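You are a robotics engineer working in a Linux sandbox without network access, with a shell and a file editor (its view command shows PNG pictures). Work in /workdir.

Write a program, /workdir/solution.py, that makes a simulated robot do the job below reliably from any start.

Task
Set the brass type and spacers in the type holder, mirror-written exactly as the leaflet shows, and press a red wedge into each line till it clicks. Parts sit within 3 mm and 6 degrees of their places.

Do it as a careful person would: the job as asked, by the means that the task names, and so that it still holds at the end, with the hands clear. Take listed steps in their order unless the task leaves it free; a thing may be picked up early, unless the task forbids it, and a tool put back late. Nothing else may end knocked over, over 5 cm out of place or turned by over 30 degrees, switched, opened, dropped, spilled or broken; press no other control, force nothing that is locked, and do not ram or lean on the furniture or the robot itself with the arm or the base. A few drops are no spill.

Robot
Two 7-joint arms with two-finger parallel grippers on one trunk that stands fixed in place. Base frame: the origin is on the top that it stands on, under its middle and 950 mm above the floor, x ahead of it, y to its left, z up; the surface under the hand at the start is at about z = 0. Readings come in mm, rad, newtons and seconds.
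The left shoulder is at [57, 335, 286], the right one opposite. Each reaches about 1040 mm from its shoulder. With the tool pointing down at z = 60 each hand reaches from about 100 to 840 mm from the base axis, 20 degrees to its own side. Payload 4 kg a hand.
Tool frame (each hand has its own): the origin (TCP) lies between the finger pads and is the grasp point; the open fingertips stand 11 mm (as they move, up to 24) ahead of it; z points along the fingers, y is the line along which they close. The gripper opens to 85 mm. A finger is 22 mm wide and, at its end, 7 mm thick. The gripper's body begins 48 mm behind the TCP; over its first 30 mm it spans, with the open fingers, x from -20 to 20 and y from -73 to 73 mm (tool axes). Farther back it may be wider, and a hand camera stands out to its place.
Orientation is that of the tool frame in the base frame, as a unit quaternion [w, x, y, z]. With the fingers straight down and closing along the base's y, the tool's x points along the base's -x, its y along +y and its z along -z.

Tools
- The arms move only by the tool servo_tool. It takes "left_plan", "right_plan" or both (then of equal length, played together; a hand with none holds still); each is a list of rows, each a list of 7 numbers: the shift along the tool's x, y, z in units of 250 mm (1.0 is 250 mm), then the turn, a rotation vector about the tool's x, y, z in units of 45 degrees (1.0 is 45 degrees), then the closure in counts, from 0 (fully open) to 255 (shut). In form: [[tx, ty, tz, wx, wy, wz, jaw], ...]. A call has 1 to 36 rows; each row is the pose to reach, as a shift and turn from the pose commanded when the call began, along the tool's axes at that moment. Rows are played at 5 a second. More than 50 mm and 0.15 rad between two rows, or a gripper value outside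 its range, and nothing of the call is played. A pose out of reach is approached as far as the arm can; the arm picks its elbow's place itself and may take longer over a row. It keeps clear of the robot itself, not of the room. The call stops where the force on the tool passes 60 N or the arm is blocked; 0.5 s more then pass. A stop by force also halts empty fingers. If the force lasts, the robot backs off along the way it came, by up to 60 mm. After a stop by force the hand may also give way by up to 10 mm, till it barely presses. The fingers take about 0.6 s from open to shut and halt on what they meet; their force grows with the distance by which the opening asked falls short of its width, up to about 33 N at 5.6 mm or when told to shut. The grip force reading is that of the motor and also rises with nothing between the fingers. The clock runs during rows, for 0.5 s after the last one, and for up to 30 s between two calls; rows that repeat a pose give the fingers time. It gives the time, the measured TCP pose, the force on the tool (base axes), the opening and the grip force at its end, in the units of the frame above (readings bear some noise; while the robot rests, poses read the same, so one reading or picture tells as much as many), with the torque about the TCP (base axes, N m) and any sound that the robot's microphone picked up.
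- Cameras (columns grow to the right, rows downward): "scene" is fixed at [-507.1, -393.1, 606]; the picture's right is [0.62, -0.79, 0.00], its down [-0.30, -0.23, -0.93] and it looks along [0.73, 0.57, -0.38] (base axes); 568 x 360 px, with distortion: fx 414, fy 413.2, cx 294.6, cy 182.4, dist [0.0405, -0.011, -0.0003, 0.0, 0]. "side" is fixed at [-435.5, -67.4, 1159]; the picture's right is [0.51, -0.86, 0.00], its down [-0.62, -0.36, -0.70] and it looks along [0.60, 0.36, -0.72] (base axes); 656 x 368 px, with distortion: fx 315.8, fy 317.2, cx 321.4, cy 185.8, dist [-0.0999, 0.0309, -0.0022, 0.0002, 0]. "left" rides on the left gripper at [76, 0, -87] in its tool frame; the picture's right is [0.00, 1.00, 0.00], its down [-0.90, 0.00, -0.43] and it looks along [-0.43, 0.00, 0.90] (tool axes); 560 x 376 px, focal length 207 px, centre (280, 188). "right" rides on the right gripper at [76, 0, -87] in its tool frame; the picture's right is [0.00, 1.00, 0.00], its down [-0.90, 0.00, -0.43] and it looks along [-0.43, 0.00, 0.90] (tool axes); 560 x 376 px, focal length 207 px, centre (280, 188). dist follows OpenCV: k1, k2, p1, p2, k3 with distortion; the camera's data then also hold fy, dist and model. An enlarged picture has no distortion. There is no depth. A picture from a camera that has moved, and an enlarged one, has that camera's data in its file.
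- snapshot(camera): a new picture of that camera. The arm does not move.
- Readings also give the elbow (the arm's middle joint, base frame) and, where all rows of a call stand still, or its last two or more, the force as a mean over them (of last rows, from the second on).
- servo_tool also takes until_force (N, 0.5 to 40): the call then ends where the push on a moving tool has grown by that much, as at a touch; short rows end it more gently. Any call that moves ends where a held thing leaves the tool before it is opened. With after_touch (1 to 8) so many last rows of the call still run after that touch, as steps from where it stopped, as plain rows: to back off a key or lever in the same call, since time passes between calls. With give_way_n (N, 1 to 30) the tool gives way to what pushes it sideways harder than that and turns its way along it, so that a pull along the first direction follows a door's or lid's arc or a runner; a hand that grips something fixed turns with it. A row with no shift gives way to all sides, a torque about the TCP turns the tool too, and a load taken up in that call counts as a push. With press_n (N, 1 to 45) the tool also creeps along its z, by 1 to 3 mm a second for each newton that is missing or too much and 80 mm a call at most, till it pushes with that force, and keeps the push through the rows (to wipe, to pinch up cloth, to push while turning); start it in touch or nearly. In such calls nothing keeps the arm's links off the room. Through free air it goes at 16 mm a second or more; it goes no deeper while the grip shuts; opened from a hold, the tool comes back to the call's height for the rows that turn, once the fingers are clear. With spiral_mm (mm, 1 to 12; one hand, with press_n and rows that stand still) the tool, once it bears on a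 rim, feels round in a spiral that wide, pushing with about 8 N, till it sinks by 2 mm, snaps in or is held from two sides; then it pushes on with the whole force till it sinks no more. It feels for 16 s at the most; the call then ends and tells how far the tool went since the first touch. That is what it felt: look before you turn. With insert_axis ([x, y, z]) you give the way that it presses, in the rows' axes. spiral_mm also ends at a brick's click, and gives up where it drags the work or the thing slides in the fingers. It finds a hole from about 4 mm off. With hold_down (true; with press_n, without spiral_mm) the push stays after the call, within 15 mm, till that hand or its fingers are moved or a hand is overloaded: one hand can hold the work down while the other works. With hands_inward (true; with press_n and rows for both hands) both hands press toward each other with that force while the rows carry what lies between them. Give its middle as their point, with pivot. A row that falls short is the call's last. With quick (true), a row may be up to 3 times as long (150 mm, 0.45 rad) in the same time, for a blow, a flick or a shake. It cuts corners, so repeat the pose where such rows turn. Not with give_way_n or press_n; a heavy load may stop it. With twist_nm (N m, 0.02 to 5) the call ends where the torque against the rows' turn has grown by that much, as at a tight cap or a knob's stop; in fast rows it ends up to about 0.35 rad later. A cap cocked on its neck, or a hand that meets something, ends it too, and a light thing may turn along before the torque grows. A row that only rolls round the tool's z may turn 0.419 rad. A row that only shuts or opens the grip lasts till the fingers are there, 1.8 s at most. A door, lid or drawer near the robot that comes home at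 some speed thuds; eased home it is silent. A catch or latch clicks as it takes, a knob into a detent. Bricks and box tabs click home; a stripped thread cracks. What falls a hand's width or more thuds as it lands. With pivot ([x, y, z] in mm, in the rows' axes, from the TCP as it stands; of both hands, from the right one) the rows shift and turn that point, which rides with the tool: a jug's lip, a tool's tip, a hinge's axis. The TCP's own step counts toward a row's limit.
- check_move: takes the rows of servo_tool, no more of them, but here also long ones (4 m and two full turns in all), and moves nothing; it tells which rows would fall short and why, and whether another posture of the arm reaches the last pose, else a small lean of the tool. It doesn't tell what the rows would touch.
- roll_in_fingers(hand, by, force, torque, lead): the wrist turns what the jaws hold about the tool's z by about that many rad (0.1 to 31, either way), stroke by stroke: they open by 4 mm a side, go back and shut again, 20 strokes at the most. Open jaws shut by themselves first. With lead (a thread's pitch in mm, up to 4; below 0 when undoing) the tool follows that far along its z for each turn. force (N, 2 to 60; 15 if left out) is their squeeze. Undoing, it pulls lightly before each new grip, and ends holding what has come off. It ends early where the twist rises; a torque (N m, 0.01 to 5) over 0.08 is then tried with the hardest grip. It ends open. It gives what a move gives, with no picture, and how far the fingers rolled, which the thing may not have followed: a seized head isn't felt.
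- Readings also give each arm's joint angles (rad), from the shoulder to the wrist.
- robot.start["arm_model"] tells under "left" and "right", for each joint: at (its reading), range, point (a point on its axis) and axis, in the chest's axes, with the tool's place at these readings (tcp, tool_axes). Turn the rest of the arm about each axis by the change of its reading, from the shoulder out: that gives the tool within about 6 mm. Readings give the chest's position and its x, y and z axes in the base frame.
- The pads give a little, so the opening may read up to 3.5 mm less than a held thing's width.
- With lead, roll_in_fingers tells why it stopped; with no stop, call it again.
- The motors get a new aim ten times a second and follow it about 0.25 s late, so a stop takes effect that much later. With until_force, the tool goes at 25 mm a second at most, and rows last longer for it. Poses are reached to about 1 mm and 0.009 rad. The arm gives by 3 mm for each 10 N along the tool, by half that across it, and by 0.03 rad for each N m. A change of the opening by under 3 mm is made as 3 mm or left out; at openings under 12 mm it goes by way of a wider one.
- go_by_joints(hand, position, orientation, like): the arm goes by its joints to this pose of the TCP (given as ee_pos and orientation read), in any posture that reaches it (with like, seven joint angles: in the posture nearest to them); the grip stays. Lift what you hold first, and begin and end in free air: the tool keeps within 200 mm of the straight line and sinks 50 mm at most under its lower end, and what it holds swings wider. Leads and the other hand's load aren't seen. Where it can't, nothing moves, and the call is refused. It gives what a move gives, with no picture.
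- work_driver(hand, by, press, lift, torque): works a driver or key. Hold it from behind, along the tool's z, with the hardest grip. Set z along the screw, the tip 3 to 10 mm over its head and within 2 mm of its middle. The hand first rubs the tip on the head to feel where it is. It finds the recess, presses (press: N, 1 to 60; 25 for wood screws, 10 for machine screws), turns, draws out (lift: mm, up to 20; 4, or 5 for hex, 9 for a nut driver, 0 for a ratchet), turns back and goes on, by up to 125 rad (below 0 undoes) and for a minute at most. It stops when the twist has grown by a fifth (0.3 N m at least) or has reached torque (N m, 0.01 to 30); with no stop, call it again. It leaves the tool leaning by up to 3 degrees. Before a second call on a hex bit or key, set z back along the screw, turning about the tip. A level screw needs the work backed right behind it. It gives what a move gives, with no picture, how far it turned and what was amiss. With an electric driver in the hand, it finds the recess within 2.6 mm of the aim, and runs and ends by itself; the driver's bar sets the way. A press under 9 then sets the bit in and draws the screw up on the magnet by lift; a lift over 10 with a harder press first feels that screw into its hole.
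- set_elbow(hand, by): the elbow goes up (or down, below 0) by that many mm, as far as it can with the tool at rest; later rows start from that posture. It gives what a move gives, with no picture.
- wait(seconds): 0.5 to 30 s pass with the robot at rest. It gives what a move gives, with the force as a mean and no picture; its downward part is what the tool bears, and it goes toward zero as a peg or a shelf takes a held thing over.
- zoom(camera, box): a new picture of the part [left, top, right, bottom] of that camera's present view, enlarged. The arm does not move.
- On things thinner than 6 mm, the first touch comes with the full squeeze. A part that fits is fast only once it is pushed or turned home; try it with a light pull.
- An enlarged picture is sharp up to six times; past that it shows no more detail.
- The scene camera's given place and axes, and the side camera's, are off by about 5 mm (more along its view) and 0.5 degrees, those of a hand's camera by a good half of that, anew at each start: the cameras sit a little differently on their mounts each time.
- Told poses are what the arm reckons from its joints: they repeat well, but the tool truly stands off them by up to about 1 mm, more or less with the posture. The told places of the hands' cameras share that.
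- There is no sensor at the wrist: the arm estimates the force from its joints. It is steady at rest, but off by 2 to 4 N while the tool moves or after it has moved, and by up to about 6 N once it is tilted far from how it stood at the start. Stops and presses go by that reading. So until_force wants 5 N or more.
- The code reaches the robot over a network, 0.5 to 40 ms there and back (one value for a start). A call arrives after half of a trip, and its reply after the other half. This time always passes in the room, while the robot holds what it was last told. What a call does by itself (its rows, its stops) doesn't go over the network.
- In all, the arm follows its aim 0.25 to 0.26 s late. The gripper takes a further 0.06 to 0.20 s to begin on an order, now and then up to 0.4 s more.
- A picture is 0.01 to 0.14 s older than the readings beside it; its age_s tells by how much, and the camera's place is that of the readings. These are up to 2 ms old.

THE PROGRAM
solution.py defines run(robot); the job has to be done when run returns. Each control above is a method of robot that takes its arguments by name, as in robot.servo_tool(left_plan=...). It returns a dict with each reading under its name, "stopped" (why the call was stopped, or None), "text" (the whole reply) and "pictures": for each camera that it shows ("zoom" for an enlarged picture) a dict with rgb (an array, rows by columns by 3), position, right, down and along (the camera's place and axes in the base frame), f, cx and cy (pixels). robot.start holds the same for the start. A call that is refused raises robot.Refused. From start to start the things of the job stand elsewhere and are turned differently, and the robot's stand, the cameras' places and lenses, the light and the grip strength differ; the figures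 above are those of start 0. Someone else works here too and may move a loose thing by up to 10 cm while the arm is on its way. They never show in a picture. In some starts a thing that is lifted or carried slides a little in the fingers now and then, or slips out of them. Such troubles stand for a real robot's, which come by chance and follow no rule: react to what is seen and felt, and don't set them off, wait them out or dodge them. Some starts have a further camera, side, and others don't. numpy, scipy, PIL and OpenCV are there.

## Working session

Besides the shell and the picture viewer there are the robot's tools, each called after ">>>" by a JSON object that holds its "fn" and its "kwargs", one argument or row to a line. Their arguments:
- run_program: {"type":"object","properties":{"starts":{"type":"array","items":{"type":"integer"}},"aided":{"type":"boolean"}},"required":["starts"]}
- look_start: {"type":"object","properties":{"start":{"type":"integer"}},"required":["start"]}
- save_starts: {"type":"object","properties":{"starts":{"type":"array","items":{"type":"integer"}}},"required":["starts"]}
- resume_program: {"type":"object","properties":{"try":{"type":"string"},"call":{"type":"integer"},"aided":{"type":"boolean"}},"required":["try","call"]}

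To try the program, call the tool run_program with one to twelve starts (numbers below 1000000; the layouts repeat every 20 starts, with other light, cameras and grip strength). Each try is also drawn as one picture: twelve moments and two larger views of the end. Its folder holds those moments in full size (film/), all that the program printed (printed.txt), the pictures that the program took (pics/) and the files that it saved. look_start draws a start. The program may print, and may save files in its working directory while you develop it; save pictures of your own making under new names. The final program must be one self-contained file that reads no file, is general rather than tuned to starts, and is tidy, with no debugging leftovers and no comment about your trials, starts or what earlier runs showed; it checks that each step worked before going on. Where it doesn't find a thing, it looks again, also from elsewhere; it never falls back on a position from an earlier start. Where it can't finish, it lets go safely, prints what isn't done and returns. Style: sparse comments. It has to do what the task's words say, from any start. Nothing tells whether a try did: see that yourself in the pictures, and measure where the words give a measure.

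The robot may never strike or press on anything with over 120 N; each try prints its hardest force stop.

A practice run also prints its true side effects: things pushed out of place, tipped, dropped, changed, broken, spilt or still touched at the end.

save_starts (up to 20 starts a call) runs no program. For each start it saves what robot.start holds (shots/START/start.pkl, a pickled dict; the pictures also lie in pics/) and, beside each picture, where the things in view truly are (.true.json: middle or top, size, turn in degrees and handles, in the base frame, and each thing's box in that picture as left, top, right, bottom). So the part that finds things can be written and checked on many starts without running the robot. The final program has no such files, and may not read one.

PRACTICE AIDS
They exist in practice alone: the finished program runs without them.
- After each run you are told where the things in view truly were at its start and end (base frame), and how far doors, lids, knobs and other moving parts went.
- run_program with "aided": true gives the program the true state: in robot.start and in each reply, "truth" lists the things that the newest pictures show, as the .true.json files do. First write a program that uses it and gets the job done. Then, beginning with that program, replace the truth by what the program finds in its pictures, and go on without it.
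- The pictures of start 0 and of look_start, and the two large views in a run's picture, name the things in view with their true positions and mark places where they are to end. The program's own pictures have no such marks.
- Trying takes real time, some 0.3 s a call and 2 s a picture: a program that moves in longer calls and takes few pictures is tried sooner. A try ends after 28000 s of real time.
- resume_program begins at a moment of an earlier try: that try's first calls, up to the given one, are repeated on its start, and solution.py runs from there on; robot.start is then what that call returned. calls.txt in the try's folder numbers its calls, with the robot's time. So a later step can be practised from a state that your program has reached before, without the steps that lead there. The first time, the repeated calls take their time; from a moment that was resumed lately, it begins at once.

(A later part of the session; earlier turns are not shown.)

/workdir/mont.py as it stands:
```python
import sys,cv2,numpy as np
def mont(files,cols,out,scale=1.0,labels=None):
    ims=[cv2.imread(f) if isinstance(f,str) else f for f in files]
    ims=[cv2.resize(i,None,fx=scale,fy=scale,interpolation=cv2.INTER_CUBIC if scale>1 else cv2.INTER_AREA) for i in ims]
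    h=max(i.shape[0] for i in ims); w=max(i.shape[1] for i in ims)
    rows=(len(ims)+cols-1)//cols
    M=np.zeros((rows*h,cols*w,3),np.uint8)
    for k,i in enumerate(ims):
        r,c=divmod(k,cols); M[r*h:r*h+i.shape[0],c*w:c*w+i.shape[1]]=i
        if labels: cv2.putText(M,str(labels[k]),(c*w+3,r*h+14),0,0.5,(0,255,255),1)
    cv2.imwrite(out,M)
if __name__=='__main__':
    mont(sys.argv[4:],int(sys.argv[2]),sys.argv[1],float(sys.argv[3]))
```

>>> {"fn": "run_program", "kwargs": {
  "starts": [0],
  "aided": true
}}

```text
start 0: the program ran to its end; ended at 11 s after 13 calls; force stops 0; side effects: none; picture: runs/002_start0/film.png
truly, at the start (base frame, mm): type holder middle [319.0, 142.0, 13.0], turned -95.0 degrees; brass letter u middle [265.0, -170.0, 21.0], turned -22.0 degrees; brass letter r middle [246.0, -224.0, 21.0], turned 91.0 degrees; brass letter b middle [395.0, -55.0, 21.0], turned -90.0 degrees; brass letter a middle [201.0, -30.0, 9.0], turned -97.0 degrees; brass letter n middle [352.0, -100.0, 21.0], turned -27.0 degrees; brass letter i middle [217.0, -120.0, 12.0], turned 3.0 degrees; brass letter s middle [301.0, -15.0, 21.0], turned -90.0 degrees; brass letter m middle [208.0, -86.0, 10.0], turned -88.0 degrees; brass letter o middle [401.0, -134.0, 21.0], turned -173.0 degrees; wide spacer middle [301.0, -215.0, 19.0], turned -90.0 degrees; brass letter t middle [301.0, -55.0, 21.0], turned -90.0 degrees; brass letter o middle [348.0, -135.0, 21.0], turned -90.0 degrees; brass letter m middle [345.0, 27.0, 10.0], turned -67.0 degrees; brass letter o middle [348.0, -175.0, 21.0], turned -90.0 degrees; thin spacer middle [299.0, -167.0, 19.0], turned 11.0 degrees
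truly, at the end (base frame, mm): type holder middle [319.0, 142.0, 13.0], turned -95.0 degrees; brass letter u middle [265.0, -170.0, 21.0], turned -22.0 degrees; brass letter r middle [246.0, -224.0, 21.0], turned 91.0 degrees; brass letter b middle [395.0, -55.0, 21.0], turned -90.0 degrees; brass letter a middle [201.0, -30.0, 9.0], turned -97.0 degrees; brass letter n middle [352.0, -100.0, 21.0], turned -27.0 degrees; brass letter i middle [217.0, -120.0, 12.0], turned 3.0 degrees; brass letter s middle [301.0, -15.0, 21.0], turned -90.0 degrees; brass letter m middle [208.0, -86.0, 10.0], turned -88.0 degrees; brass letter o middle [401.0, -134.0, 21.0], turned -173.0 degrees; wide spacer middle [301.0, -215.0, 19.0], turned -90.0 degrees; brass letter t middle [301.0, -55.0, 21.0], turned -90.0 degrees; brass letter o middle [348.0, -135.0, 21.0], turned -90.0 degrees; brass letter m middle [345.0, 27.0, 10.0], turned -67.0 degrees; brass letter o middle [348.0, -175.0, 21.0], turned -90.0 degrees; thin spacer middle [299.0, -167.0, 19.0], turned 11.0 degrees
 about the tool's z of: [1.222, -6.283]
chest position: [-0.0, -0.1, 285.7]
chest axes: [[1.0, 0.0001, 0.0], [-0.0001, 1.0, 0.0], [0.0, 0.0, 1.0]] []
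clock: 6.8
left_ee_pos: [303.1, 394.5, 237.1]
left_orientation: [0.273, 0.0, 0.962, 0.001]
left_ft_force: [-0.6, -1.0, 0.6]
left_ft_torque: [0.05, -0.01, -0.02]
left_grip_width: 85.2
left_finger_force: 0.0
left_joint angles: [-2.22, 0.717, -2.384, 2.531, 0.873, 0.757, 2.442]
left_elbow: [-118.1, 538.0, 605.9]
right_ee_pos: [300.8, -99.5, 200.9]
right_orientation: [0.001, 0.0, 1.0, 0.0]
right_ft_force: [0.9, 2.3, -0.1]
right_ft_torque: [-0.21, 0.01, -0.19]
right_grip_width: 85.2
right_finger_force: 0.0
right_joint angles: [0.091, 0.293, -0.827, 1.998, 0.264, 0.956, 2.091]
right_elbow: [176.9, -327.1, 689.8]
right joints allow a turn about the tool's z of: [5.585, -2.094]
chest position: [-0.0, -0.1, 285.7]
chest axes: [[1.0, 0.0, 0.0], [0.0, 1.0, 0.0], [0.0, 0.0, 1.0]] []
clock: 9.7
left_ee_pos: [303.1, 394.4, 237.1]
left_orientation: [0.273, 0.0, 0.962, 0.001]
left_ft_force: [-0.6, -1.0, 0.6]
left_ft_torque: [0.04, -0.01, -0.01]
left_grip_width: 85.2
left_finger_force: 0.1
left_joint angles: [-2.22, 0.717, -2.384, 2.531, 0.873, 0.757, 2.442]
left_elbow: [-118.1, 538.0, 605.9]
right_ee_pos: [330.9, 129.2, 120.2]
right_orientation: [0.001, 0.001, 1.0, 0.0]
right_ft_force: [-0.3, 2.6, -0.7]
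right_ft_torque: [-0.37, -0.08, -0.15]
right_grip_width: 85.2
right_finger_force: 0.1
right_joint angles: [0.682, 0.806, -0.641, 1.445, 0.517, 1.061, 1.71]
right_elbow: [297.9, -145.0, 579.8]
right joints allow a turn about the tool's z of: [5.934, -1.745]
chest position: [-0.0, -0.1, 285.7]
chest axes: [[1.0, 0.0, 0.0], [0.0, 1.0, 0.0], [0.0, 0.0, 1.0]] []
clock: 10.9
left_ee_pos: [303.1, 394.5, 237.1]
left_orientation: [0.273, 0.0, 0.962, 0.001]
left_ft_force: [-0.6, -0.9, 0.7]
left_ft_torque: [0.03, 0.0, -0.02]
left_grip_width: 85.2
left_finger_force: 0.0
left_joint angles: [-2.22, 0.717, -2.384, 2.531, 0.873, 0.757, 2.442]
left_elbow: [-118.1, 538.0, 605.9]
right_ee_pos: [330.4, 129.4, 200.4]
right_orientation: [0.0, 0.0, 1.0, 0.001]
right_ft_force: [-0.5, 1.0, -1.8]
right_ft_torque: [-0.13, -0.06, -0.08]
right_grip_width: 85.2
right_finger_force: 0.0
right_joint angles: [0.668, 0.716, -0.689, 1.332, 0.456, 1.251, 1.765]
right_elbow: [278.1, -166.0, 606.0]
right joints allow a turn about the tool's z of: [5.934, -1.571]
chest position: [-0.0, -0.1, 285.7]
chest axes: [[1.0, 0.0, 0.0], [0.0, 1.0, 0.0], [0.0, 0.0, 1.0]] []
```

```bash
cd /workdir; ls -R runs/002_start0; cat runs/002_start0/calls.txt; head -c 1500 runs/002_start0/printed.txt; cd runs/002_start0; python3 -c "
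import pickle
for n in ['e1','e2','e3b']:
  d=pickle.load(open(n+'.pkl','rb'))
  print(d.keys()); print(d['text'])
  for c,p in d['pictures'].items(): print(c,{a:(b if a!='rgb' else b.shape) for a,b in p.items()})
print(d.get('truth'))
"
```

```text
runs/002_start0:
calls.txt
e1.pkl
e1_left.png
e2.pkl
e2_zoom.png
e3.pkl
e3_zoom.png
e3b.pkl
e3b_zoom.png
e4.pkl
e4_right.png
e5.pkl
e5_zoom.png
e6.pkl
e6_right.png
e7.pkl
e7_zoom.png
film
film.png
pics
printed.txt
solution.py

runs/002_start0/film:
00_0s.png
01_0s.png
02_0s.png
03_7s.png
04_7s.png
05_7s.png
06_7s.png
07_7s.png
08_7s.png
09_11s.png
10_11s.png
11_11s.png

runs/002_start0/pics:
000_left.json
000_left.png
000_right.json
000_right.png
000_scene.json
000_scene.png
000_side.json
000_side.png
003_left.json
003_left.png
004_zoom.json
004_zoom.png
005_zoom.json
005_zoom.png
006_zoom.json
006_zoom.png
009_right.json
009_right.png
010_zoom.json
010_zoom.png
012_right.json
012_right.png
013_zoom.json
013_zoom.png
1 2.5 s servo_tool
2 4.1 s servo_tool
3 4.2 s snapshot
4 4.2 s zoom
5 4.3 s zoom
6 4.3 s zoom
7 6.8 s servo_tool
8 6.9 s snapshot
9 6.9 s zoom
10 9.7 s servo_tool
11 9.7 s snapshot
12 9.7 s zoom
13 10.9 s servo_tool
clock: 2.5
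left_ee_pos: [329.8, 330.1, 300.2]
left_orientation: [0.001, 0.002, 1.0, -0.001]
left_ft_force: [0.2, 0.0, -0.1]
left_ft_torque: [-0.05, 0.11, 0.02]
left_grip_width: 85.2
left_finger_force: 0.1
left_joint angles: [-1.731, 0.18, -1.871, 1.927, 0.178, 1.271, 2.948]
left_elbow: [35.1, 396.0, 701.1]
right_ee_pos: [427.6, -169.2, 348.9]
right_orientation: [0.0, 0.0, 1.0, 0.0]
right_ft_force: [-0.2, -0.2, 0.1]
right_ft_torque: [0.04, -0.03, 0.02]
right_grip_width: 85.2
right_finger_force: 0.1
right_joint angles: [-0.168, 0.3, -0.791, 1.461, 0.213, 1.47, 2.519]
right_elbow: [176.9, -357.0, 689.0]
left joints allow a turn about the tool's z of: [1.396, -6.109]
chest position: [-0.0, -0.1, 285.7]
chest axes: [[1.0, 0.0, 0.0], [0.0, 1.0, 0.0], [0.0, 0.0, 1.0]] []
clock: 4.1
left_ee_pos: [302.9, 394.4, 237.2]
left_orientation: [0.274, 0.0, 0.962, 0.0]
left_ft_force: [-0.4, -1.1, 0.6]
left_ft_torque: [0.05, 0.0, -0.01]
left_grip_width: 85.2
left_finger_force: 0.1
left_joint angles: [-2.22, 0.723, -2.384, 2.532, 0.873, 0.757, 2.442]
left_elbow: [-119.2, 538.9, 605.0]
left hand out of reach, approached as far as the arm can: row 5 (row 5: joint 4 at its end (1 is at the shoulder); short by 10.0 mm and 0.052 rad)
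right_ee_pos: [427.5, -169.2, 349.0]
right_orientation: [0.0, 0.0, 1.0, 0.0]
right_ft_force: [-0.2, -0.1, 0.0]
right_ft_torque: [0.02, -0.01, 0.04]
right_grip_width: 85.2
right_finger_force: 0.0
right_joint angles: [-0.168, 0.3, -0.791, 1.461, 0.213, 1.468, 2.519]
right_dict_keys(['stopped', 'text', 'taken', 'truth', 'pictures'])
taken
left {'position': array([192.9, 394.6, 270.4]), 'right': array([3.0e-04, 1.0e+00, 1.1e-03]), 'down': array([ 0.5391, -0.0011,  0.8422]), 'along': array([ 8.422e-01,  3.000e-04, -5.391e-01]), 'f': 207.1, 'cx': 280.0, 'cy': 188.0, 'age_s': 0.053, 'rgb': (376, 560, 3)}
dict_keys(['stopped', 'text', '2.00 times; it has an f, cx and cy of its own', 'truth', 'pictures'])
2.00 times; it has an f, cx and cy of its own
zoom {'position': array([192.9, 394.6, 270.4]), 'right': array([0.    , 1.    , 0.0015]), 'down': array([ 0.5394, -0.0013,  0.842 ]), 'along': array([ 8.420e-01,  7.000e-04, -5.394e-01]), 'f': 414.2, 'cx': 280.0, 'cy': 376.0, 'age_s': 0.046, 'rgb': (376, 560, 3)}
dict_keys(['stopped', 'text', '5.97 times; it has an f, cx and cy of its own', 'truth', 'pictures'])
5.97 times; it has an f, cx and cy of its own
zoom {'position': array([192.9, 394.5, 270.5]), 'right': array([-3.e-04,  1.e+00,  2.e-03]), 'down': array([ 0.5399, -0.0015,  0.8417]), 'along': array([ 0.8417,  0.0013, -0.5398]), 'f': 1236.0, 'cx': 241.2, 'cy': 525.2, 'age_s': 0.032, 'rgb': (376, 560, 3)}
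[{'name': 'type holder', 'centre': [319.0, 142.0, 13.0], 'size': [185.0, 88.0, 25.0], 'yaw': -95.0, 'tilt': 0, 'foot_top_z': [0.0, 25.0]}, {'name': 'brass letter u', 'centre': [265.0, -170.0, 21.0], 'size': [16.0, 21.0, 23.0], 'yaw': -22.0, 'tilt': 0, 'foot_top_z': [9.0, 32.0]}, {'name': 'brass letter r', 'centre': [246.0, -224.0, 21.0], 'size': [17.0, 21.0, 23.0], 'yaw': 91.0, 'tilt': 0, 'foot_top_z': [9.0, 32.0]}, {'name': 'brass letter b', 'centre': [395.0, -55.0, 21.0], 'size': [17.0, 21.0, 23.0], 'yaw': -90.0, 'tilt': 0, 'foot_top_z': [9.0, 32.0]}, {'name': 'brass letter a', 'centre': [201.0, -30.0, 9.0], 'size': [18.0, 21.0, 23.0], 'yaw': -97.0, 'tilt': 90, 'foot_top_z': [0.0, 18.0]}, {'name': 'brass letter n', 'centre': [352.0, -100.0, 21.0], 'size': [15.0, 21.0, 23.0], 'yaw': -27.0, 'tilt': 0, 'foot_top_z': [9.0, 32.0]}, {'name': 'brass letter i', 'centre': [217.0, -120.0, 12.0], 'size': [9.0, 21.0, 23.0], 'yaw': 3.0, 'tilt': 0, 'foot_top_z': [0.0, 23.0]}, {'name': 'brass letter s', 'centre': [301.0, -15.0, 21.0], 'size': [16.0, 21.0, 23.0], 'yaw': -90.0, 'tilt': 0, 'foot_top_z': [9.0, 32.0]}, {'name': 'brass letter m', 'centre': [208.0, -86.0, 10.0], 'size': [19.0, 21.0, 23.0], 'yaw': -88.0, 'tilt': 90, 'foot_top_z': [0.0, 19.0]}, {'name': 'brass letter o', 'centre': [401.0, -134.0, 21.0], 'size': [19.0, 21.0, 23.0], 'yaw': -173.0, 'tilt': 0, 'foot_top_z': [9.0, 32.0]}, {'name': 'wide spacer', 'centre': [301.0, -215.0, 19.0], 'size': [27.0, 21.0, 20.0], 'yaw': -90.0, 'tilt': 0, 'foot_top_z': [9.0, 29.0]}, {'name': 'brass letter t', 'centre': [301.0, -55.0, 21.0], 'size': [14.0, 21.0, 23.0], 'yaw': -90.0, 'tilt': 0, 'foot_top_z': [9.0, 32.0]}, {'name': 'brass letter o', 'centre': [348.0, -135.0, 21.0], 'size': [19.0, 21.0, 23.0], 'yaw': -90.0, 'tilt': 0, 'foot_top_z':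 [9.0, 32.0]}, {'name': 'brass letter m', 'centre': [345.0, 27.0, 10.0], 'size': [19.0, 21.0, 23.0], 'yaw': -67.0, 'tilt': 90, 'foot_top_z': [0.0, 19.0]}, {'name': 'brass letter o', 'centre': [348.0, -175.0, 21.0], 'size': [19.0, 21.0, 23.0], 'yaw': -90.0, 'tilt': 0, 'foot_top_z': [9.0, 32.0]}, {'name': 'thin spacer', 'centre': [299.0, -167.0, 19.0], 'size': [8.0, 21.0, 20.0], 'yaw': 11.0, 'tilt': 0, 'foot_top_z': [9.0, 29.0]}]
```

View /workdir/runs/002_start0/film.png

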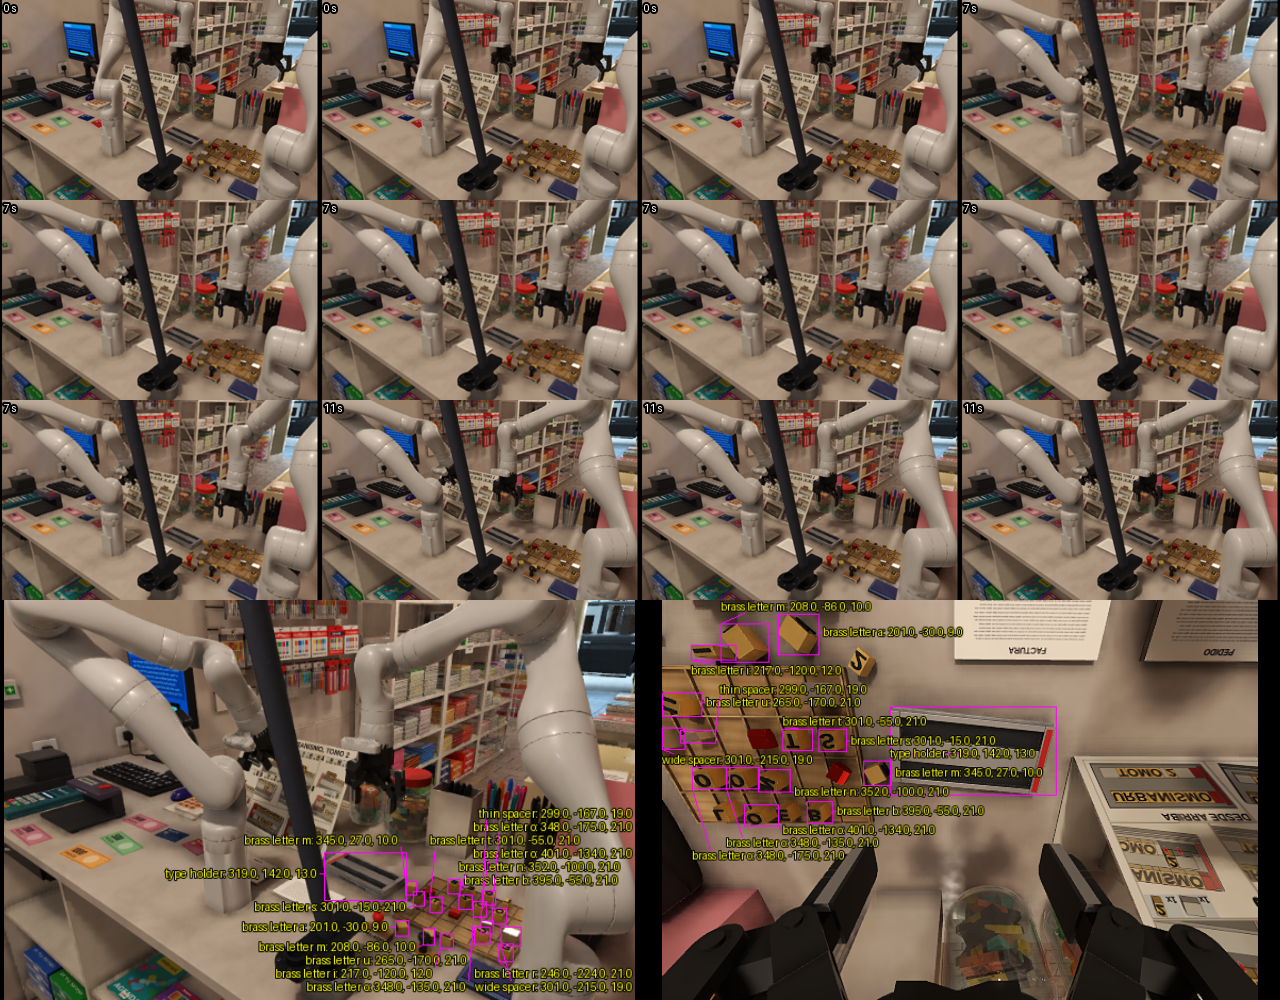

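```bash
cd /workdir; python3 -c "
from mont import mont
import cv2
d='runs/002_start0/'
mont([cv2.imread(d+f)[::-1,::-1] for f in ['e1_left.png','e2_zoom.png','e3_zoom.png','e3b_zoom.png']],2,'v/a.png',1.5)
mont([cv2.imread(d+f)[::-1,::-1] for f in ['e4_right.png','e5_zoom.png','e6_right.png','e7_zoom.png']],2,'v/b.png',1.5)
"
```

```text
(no output)
```

View /workdir/v/a.png

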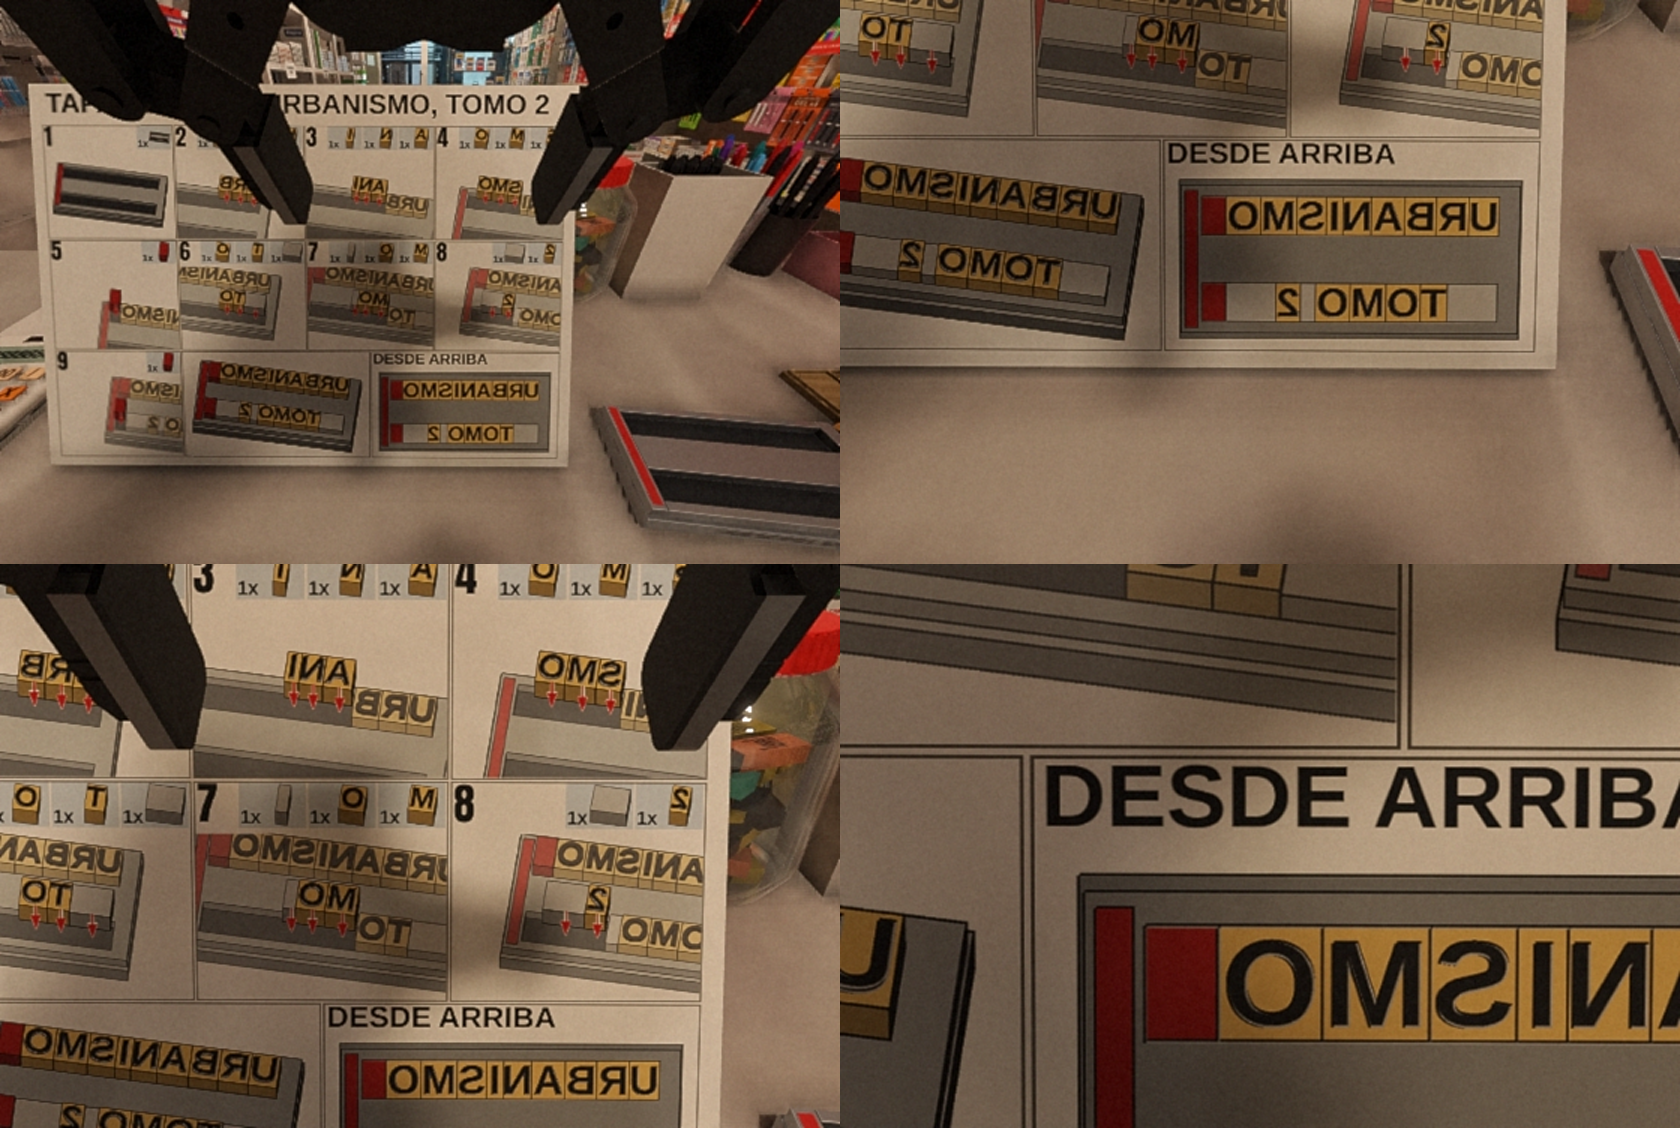

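View /workdir/v/b.png

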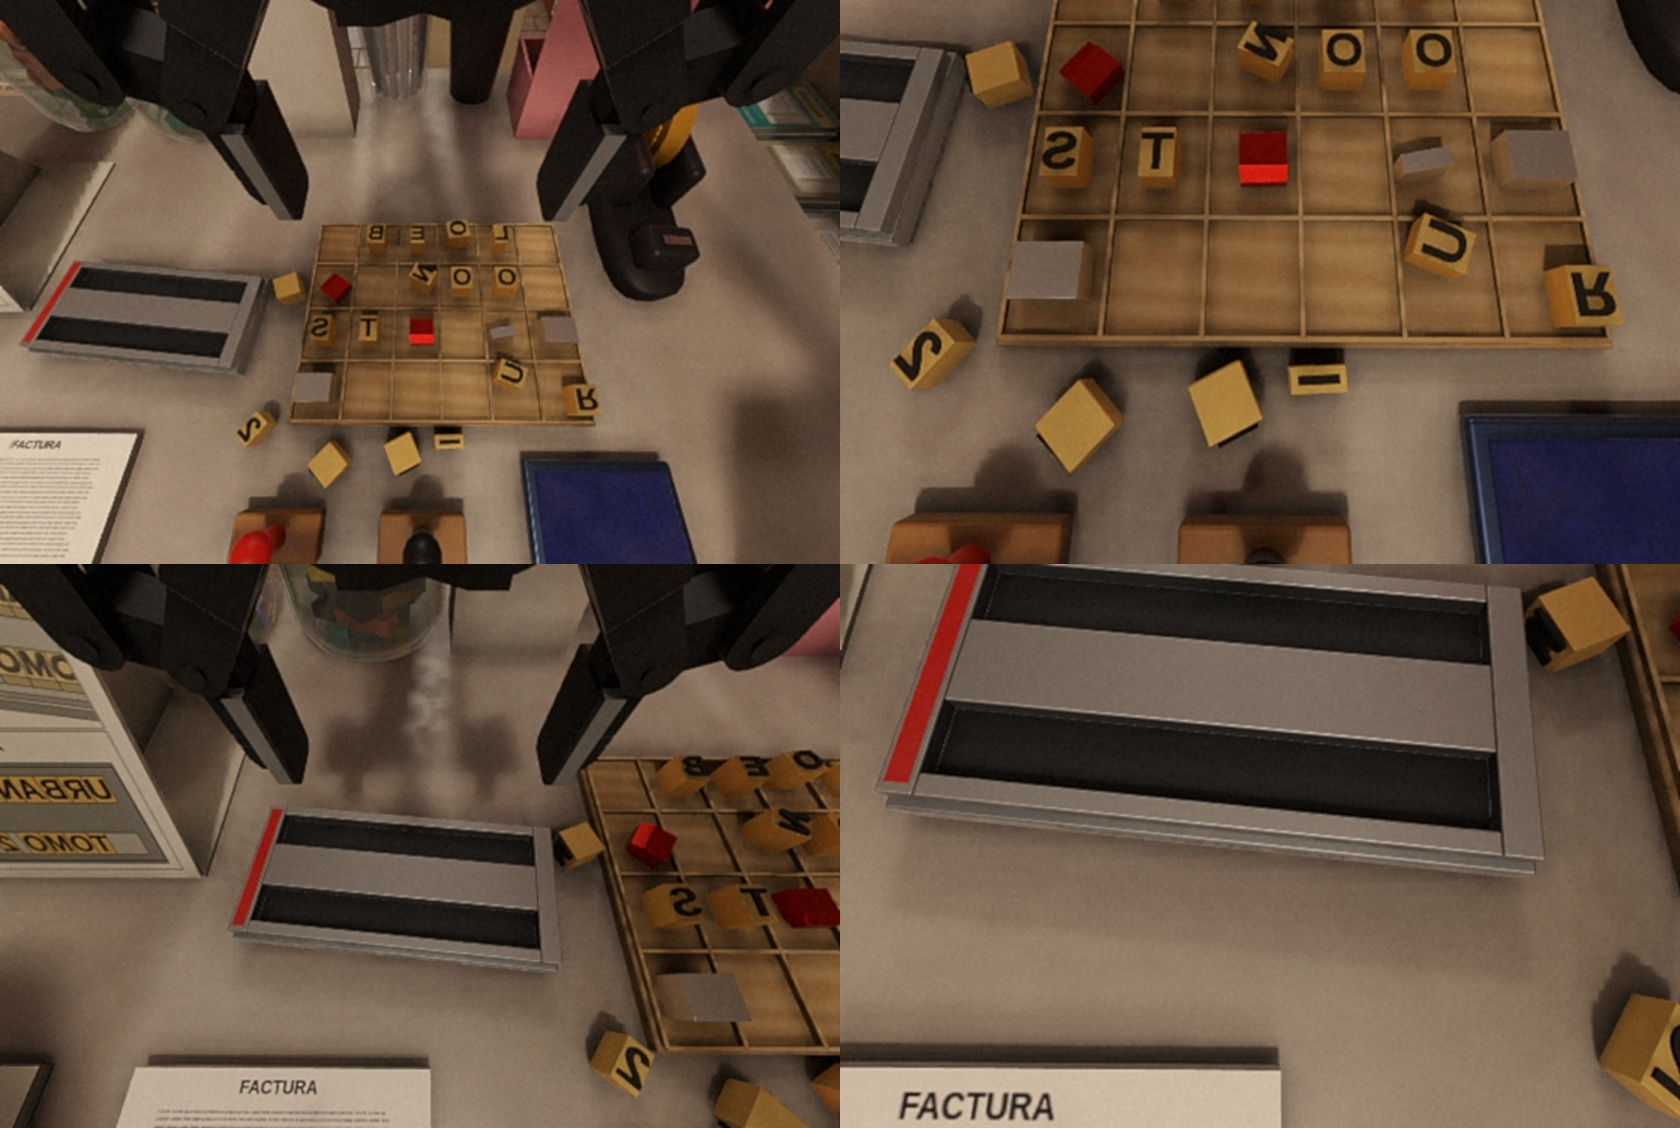

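>>> {"fn": "run_program", "kwargs": {
  "starts": [0]
}}

```text
start 0: the program ran to its end; ended at 74 s after 62 calls; force stops 0; side effects: none; picture: runs/003_start0/film.png
truly, at the start (base frame, mm): type holder middle [319.0, 142.0, 13.0], turned -95.0 degrees; brass letter u middle [265.0, -170.0, 21.0], turned -22.0 degrees; brass letter r middle [246.0, -224.0, 21.0], turned 91.0 degrees; brass letter b middle [395.0, -55.0, 21.0], turned -90.0 degrees; brass letter a middle [201.0, -30.0, 9.0], turned -97.0 degrees; brass letter n middle [352.0, -100.0, 21.0], turned -27.0 degrees; brass letter i middle [217.0, -120.0, 12.0], turned 3.0 degrees; brass letter s middle [301.0, -15.0, 21.0], turned -90.0 degrees; brass letter m middle [208.0, -86.0, 10.0], turned -88.0 degrees; brass letter o middle [401.0, -134.0, 21.0], turned -173.0 degrees; wide spacer middle [301.0, -215.0, 19.0], turned -90.0 degrees; brass letter t middle [301.0, -55.0, 21.0], turned -90.0 degrees; brass letter o middle [348.0, -135.0, 21.0], turned -90.0 degrees; brass letter m middle [345.0, 27.0, 10.0], turned -67.0 degrees; brass letter o middle [348.0, -175.0, 21.0], turned -90.0 degrees; thin spacer middle [299.0, -167.0, 19.0], turned 11.0 degrees
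truly, at the end (base frame, mm): type holder middle [319.0, 142.0, 13.0], turned -95.0 degrees; brass letter u middle [265.0, -170.0, 21.0], turned -22.0 degrees; brass letter r middle [246.0, -224.0, 21.0], turned 91.0 degrees; brass letter b middle [395.0, -55.0, 21.0], turned -90.0 degrees; brass letter a middle [201.0, -30.0, 9.0], turned -97.0 degrees; brass letter n middle [352.0, -100.0, 21.0], turned -27.0 degrees; brass letter i middle [217.0, -120.0, 12.0], turned 3.0 degrees; brass letter s middle [301.0, -15.0, 21.0], turned -90.0 degrees; brass letter m middle [208.0, -86.0, 10.0], turned -88.0 degrees; brass letter o middle [401.0, -134.0, 21.0], turned -173.0 degrees; wide spacer middle [301.0, -215.0, 19.0], turned -90.0 degrees; brass letter t middle [301.0, -55.0, 21.0], turned -90.0 degrees; brass letter o middle [348.0, -135.0, 21.0], turned -90.0 degrees; brass letter m middle [345.0, 27.0, 10.0], turned -67.0 degrees; brass letter o middle [348.0, -175.0, 21.0], turned -90.0 degrees; thin spacer middle [299.0, -167.0, 19.0], turned 11.0 degrees
 the tool got"}
go [342.9 139.9  65. ] t 56.1 p [343.7, 139.5, 65.0] q [0.002, -0.676, 0.737, -0.001] F [-2.0, 1.1, -1.4] w 0.0 gf 26.6 None {}
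go [342.9 139.9  25. ] t 58.1 p [342.8, 140.2, 41.3] q [0.002, -0.676, 0.737, -0.003] F [-1.4, 0.8, 1.4] w 0.0 gf 23.3 stopped in row 7 (right hand): the force on the tool changed by as much as was asked; the commanded pose now lies on the row's line, as far along as the tool got {'stopped in row 7 (right hand)': "the force on the tool changed by as much as was asked; the commanded pose now lies on the row's line, as far along as the tool got"}
go [295.1 144.1  65. ] t 60.6 p [293.9, 144.5, 64.7] q [0.0, -0.676, 0.737, 0.001] F [1.8, 1.6, -0.3] w 0.0 gf 26.7 None {}
go [295.1 144.1  25. ] t 62.5 p [295.1, 143.8, 41.7] q [-0.001, -0.675, 0.738, 0.0] F [-1.2, -0.4, -0.7] w 0.0 gf 22.4 stopped in row 7 (right hand): the force on the tool changed by as much as was asked; the commanded pose now lies on the row's line, as far along as the tool got {'stopped in row 7 (right hand)': "the force on the tool changed by as much as was asked; the commanded pose now lies on the row's line, as far along as the tool got"}
go [420. 100.  10.] t 67.0 p [419.2, 100.5, 24.0] q [0.001, -0.675, 0.738, -0.001] F [0.1, 1.8, 2.2] w 0.0 gf 26.6 stopped in row 6 (right hand): the force on the tool changed by as much as was asked; the commanded pose now lies on the row's line, as far along as the tool got {'stopped in row 6 (right hand)': "the force on the tool changed by as much as was asked; the commanded pose now lies on the row's line, as far along as the tool got"}
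go [420. 100.  10.] t 70.0 p [420.9, 99.2, 24.3] q [0.0, -0.675, 0.738, -0.001] F [1.6, 0.7, 0.5] w 22.0 gf 0.0 stopped in row 6 (right hand): the force on the tool changed by as much as was asked; the commanded pose now lies on the row's line, as far along as the tool got {'stopped in row 6 (right hand)': "the force on the tool changed by as much as was asked; the commanded pose now lies on the row's line, as far along as the tool got"}
go [420. 100.  10.] t 73.0 p [420.3, 100.1, 23.3] q [-0.001, -0.676, 0.737, -0.001] F [-0.4, 1.2, 0.4] w 34.7 gf 0.1 stopped in row 5 (right hand): the force on the tool changed by as much as was asked; the commanded pose now lies on the row's line, as far along as the tool got {'stopped in row 5 (right hand)': "the force on the tool changed by as much as was asked; the commanded pose now lies on the row's line, as far along as the tool got"}
```

```bash
cd /workdir; cut -c1-170 runs/003_start0/printed.txt; cat > pk.py <<'E'
import pickle,cv2,numpy as np
from mont import mont
def L(f): return pickle.load(open(f,'rb'))
def im(f): return np.ascontiguousarray(L(f)['cam']['rgb'][...,::-1])
E
python3 -c "
from pk import *
d='runs/003_start0/'
n=['w0a','w0b','w0c','w1a','w1b','w2a','w2b','f0','h5']
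mont([im(d+f+'.pkl') for f in n],3,'v/a.png',1,n)
n=['h0','h1','h2','h3','h4','h6']
mont([im(d+f+'.pkl') for f in n],3,'v/b.png',1,n)
"
```

```text
jaw 0 t 37.1 p [318.8, 42.5, 85.6] q [-0.002, 0.708, -0.706, 0.003] F [0.4, 1.0, -0.8] w 85.2 gf 0.1 None {}
jaw 50 t 38.7 p [318.8, 42.5, 85.6] q [-0.002, 0.708, -0.706, 0.003] F [0.3, 1.0, -0.8] w 68.5 gf 0.0 None {}
jaw 100 t 40.4 p [318.8, 42.5, 85.6] q [-0.002, 0.708, -0.706, 0.003] F [0.4, 1.1, -0.8] w 52.4 gf 0.1 None {}
jaw 150 t 42.0 p [318.8, 42.5, 85.6] q [-0.002, 0.708, -0.706, 0.003] F [0.3, 1.0, -0.7] w 35.3 gf 0.0 None {}
jaw 170 t 43.9 p [318.8, 42.5, 85.6] q [-0.002, 0.708, -0.706, 0.003] F [0.3, 0.9, -0.8] w 28.5 gf 0.0 None {}
jaw 190 t 45.5 p [318.8, 42.5, 85.6] q [-0.002, 0.708, -0.706, 0.003] F [0.3, 0.9, -0.8] w 21.1 gf 0.0 None {}
jaw 210 t 47.0 p [318.8, 42.5, 85.5] q [-0.002, 0.708, -0.706, 0.003] F [0.3, 1.0, -0.8] w 15.2 gf 0.1 None {}
jaw 230 t 48.5 p [318.8, 42.5, 85.5] q [-0.002, 0.708, -0.706, 0.003] F [0.4, 1.1, -0.8] w 8.4 gf 0.0 None {}
jaw 255 t 50.1 p [318.8, 42.5, 85.5] q [-0.002, 0.708, -0.706, 0.003] F [0.2, 1.0, -0.8] w 0.0 gf 26.7 None {}
go [319. 142.  65.] t 52.1 p [319.9, 142.4, 65.9] q [0.002, -0.675, 0.738, 0.003] F [0.4, 0.7, -0.3] w 0.0 gf 27.1 None {}
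go [319. 142.  25.] t 53.9 p [319.3, 141.7, 49.0] q [0.001, -0.675, 0.738, 0.002] F [-0.9, 2.3, 0.5] w 0.0 gf 26.5 stopped in row 6 (right hand): the force on the tool ch
go [342.9 139.9  65. ] t 56.1 p [343.7, 139.5, 65.0] q [0.002, -0.676, 0.737, -0.001] F [-2.0, 1.1, -1.4] w 0.0 gf 26.6 None {}
go [342.9 139.9  25. ] t 58.1 p [342.8, 140.2, 41.3] q [0.002, -0.676, 0.737, -0.003] F [-1.4, 0.8, 1.4] w 0.0 gf 23.3 stopped in row 7 (right hand): the force on the too
go [295.1 144.1  65. ] t 60.6 p [293.9, 144.5, 64.7] q [0.0, -0.676, 0.737, 0.001] F [1.8, 1.6, -0.3] w 0.0 gf 26.7 None {}
go [295.1 144.1  25. ] t 62.5 p [295.1, 143.8, 41.7] q [-0.001, -0.675, 0.738, 0.0] F [-1.2, -0.4, -0.7] w 0.0 gf 22.4 stopped in row 7 (right hand): the force on the too
go [420. 100.  10.] t 67.0 p [419.2, 100.5, 24.0] q [0.001, -0.675, 0.738, -0.001] F [0.1, 1.8, 2.2] w 0.0 gf 26.6 stopped in row 6 (right hand): the force on the tool ch
go [420. 100.  10.] t 70.0 p [420.9, 99.2, 24.3] q [0.0, -0.675, 0.738, -0.001] F [1.6, 0.7, 0.5] w 22.0 gf 0.0 stopped in row 6 (right hand): the force on the tool chang
go [420. 100.  10.] t 73.0 p [420.3, 100.1, 23.3] q [-0.001, -0.676, 0.737, -0.001] F [-0.4, 1.2, 0.4] w 34.7 gf 0.1 stopped in row 5 (right hand): the force on the tool 
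```

View /workdir/v/a.png

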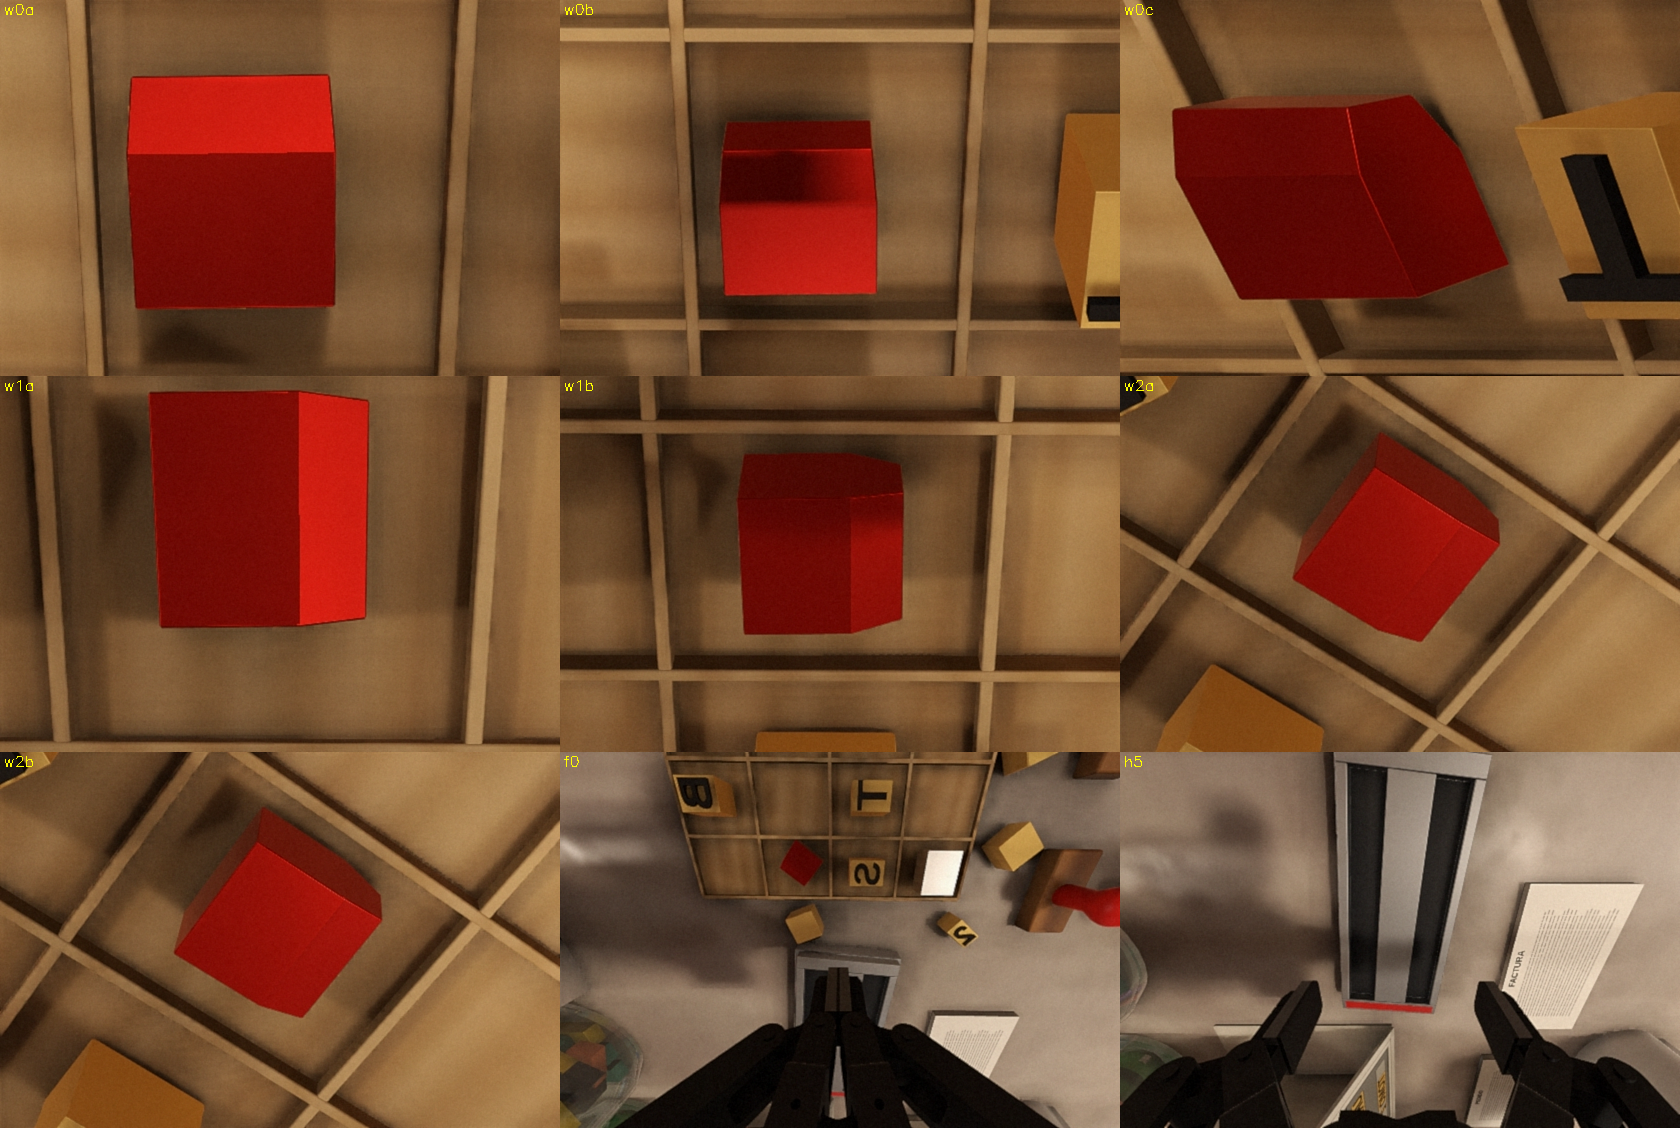

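View /workdir/v/b.png

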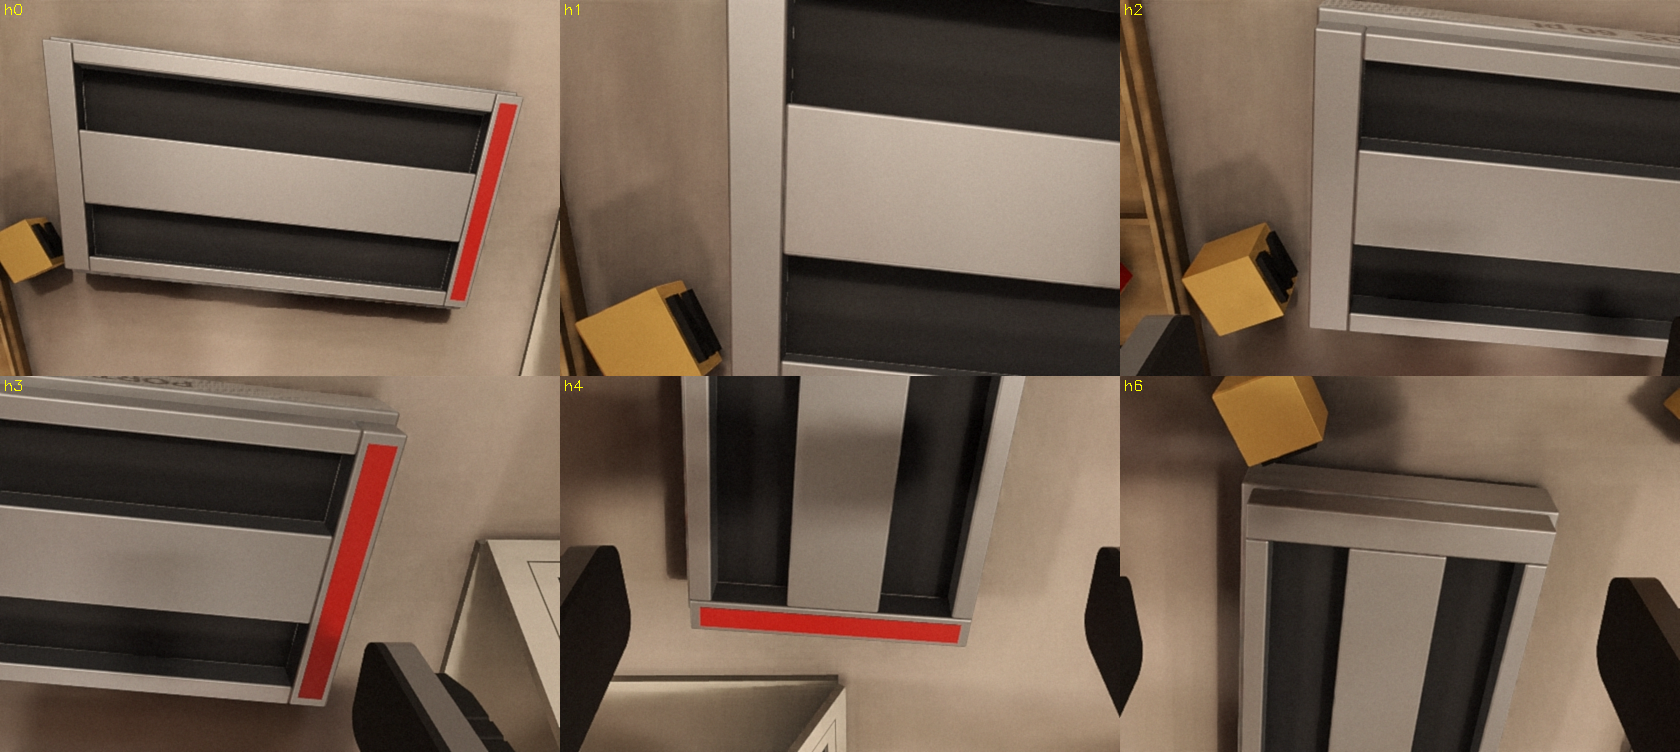

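```bash
cd /workdir; cat > tri.py <<'E'
from pk import *
from scipy.optimize import least_squares
from scipy.spatial.transform import Rotation as Rot
d='runs/003_start0/'
obs={
'w0a':dict(A=(132,76),B=(329,74),C=(128,154),D=(335,152),E=(136,307),F=(335,305)),
'w0b':dict(J=(166,122),G=(310,121),A=(164,151),B=(312,149),C=(160,202),D=(317,201),E=(166,295),F=(317,294)),
'w0c':dict(A=(53,110),B=(228,108),C=(56,177),D=(240,175),E=(121,299),F=(296,296),G=(291,96),H=(343,153),I=(388,263)),
'w1a':dict(E=(150,17),C=(298,15),A=(369,25),F=(160,251),D=(299,249),B=(366,241)),
'w1b':dict(E=(178,122),C=(291,121),A=(343,116),F=(184,257),D=(291,257),B=(342,242),L=(184,78),K=(291,77),J=(341,89)),
'w2a':dict(F=(256,92),E=(174,202),I=(261,57),B=(379,168),A=(302,265),G=(378,143)),
}
cams={k:L(d+k+'.pkl')['cam'] for k in obs}
names=[n for n in 'ABCDEFGHIJKL' if sum(n in o for o in obs.values())>=2]
def cam(c,p):
    R=np.stack([c['right'],c['down'],c['along']],1); return c['position']+R@p[:3],R@Rot.from_rotvec(p[3:6]/300).as_matrix()
def res(p):
    P=dict(zip(names,p[6:].reshape(-1,3))); r=list(p[:3]/2)+list(p[3:6]/1.5)
    for k,o in obs.items():
        t,R=cam(cams[k],p); c=cams[k]
        for n,uv in o.items():
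            if n in P:
                q=R.T@(P[n]-t); r+=[(c['cx']+c['f']*q[0]/q[2]-uv[0])/2,(c['cy']+c['f']*q[1]/q[2]-uv[1])/2]
    return r
s=least_squares(res,np.r_[np.zeros(6),np.tile([301,-95,20.],len(names))])
np.set_printoptions(precision=2,suppress=True)
print(s.x[:6],np.std(s.fun)); P=dict(zip(names,s.x[6:].reshape(-1,3)))
for n in P: print(n,P[n])
for k,n,y in(('w0c','H',P['B'][1]),('w0c','I',P['B'][1]),('w1b','K',P['A'][1]),('w1b','L',P['A'][1])):
    t,R=cam(cams[k],s.x);c=cams[k];u,v=obs[k][n]; r=R@[(u-c['cx'])/c['f'],(v-c['cy'])/c['f'],1]; print(n,t+r*(y-t[1])/r[1])
print(s.fun[6:].reshape(-1,2).T)
E
python3 tri.py
```

```text
[  4.68  -8.35  -1.68 -20.61  -8.07  -4.99] 13.185915666414889
A [ 293.29 -107.13   35.83]
B [292.91 -92.01  28.86]
C [ 299.68 -109.76   35.27]
D [299.53 -89.71  34.71]
E [ 313.29 -107.34   39.68]
F [313.89 -91.56  31.83]
G [294.16 -97.26  17.28]
I [ 316.1  -102.08   11.4 ]
J [ 293.4  -110.35   24.98]
H [301.1  -92.01  20.06]
I [315.07 -92.01  21.1 ]
K [ 300.51 -107.13   17.26]
L [ 315.37 -107.13   18.1 ]
[[  7.01  -8.25  -2.76   0.24   6.89 -10.53   1.02 -21.82  10.05  -4.68
    3.1    1.05   9.55  -6.55  -2.37   6.55   4.37   1.21  -3.54   8.01
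    1.57  -4.27  -2.04   2.15   1.93  -0.62   1.71   1.71   2.55   1.5
    0.68   2.37   1.5    0.76   1.14 -32.69  38.9  -13.11 -31.62  36.61
  -22.53]
 [ -0.8   -1.94  -0.76  -0.54   2.98   1.25   1.31  -9.8    9.41  -4.7
    2.63   2.86   7.52  -7.99   6.79  -1.62   0.86   1.36   3.84  -4.58
   -2.89 -10.05   8.59  -5.21   6.84 -14.59  -1.49 -12.94  21.74   5.41
   18.41 -14.16  -0.82 -12.9   -1.15  41.98 -37.83  -3.44  34.85 -36.81
   12.56]]
```

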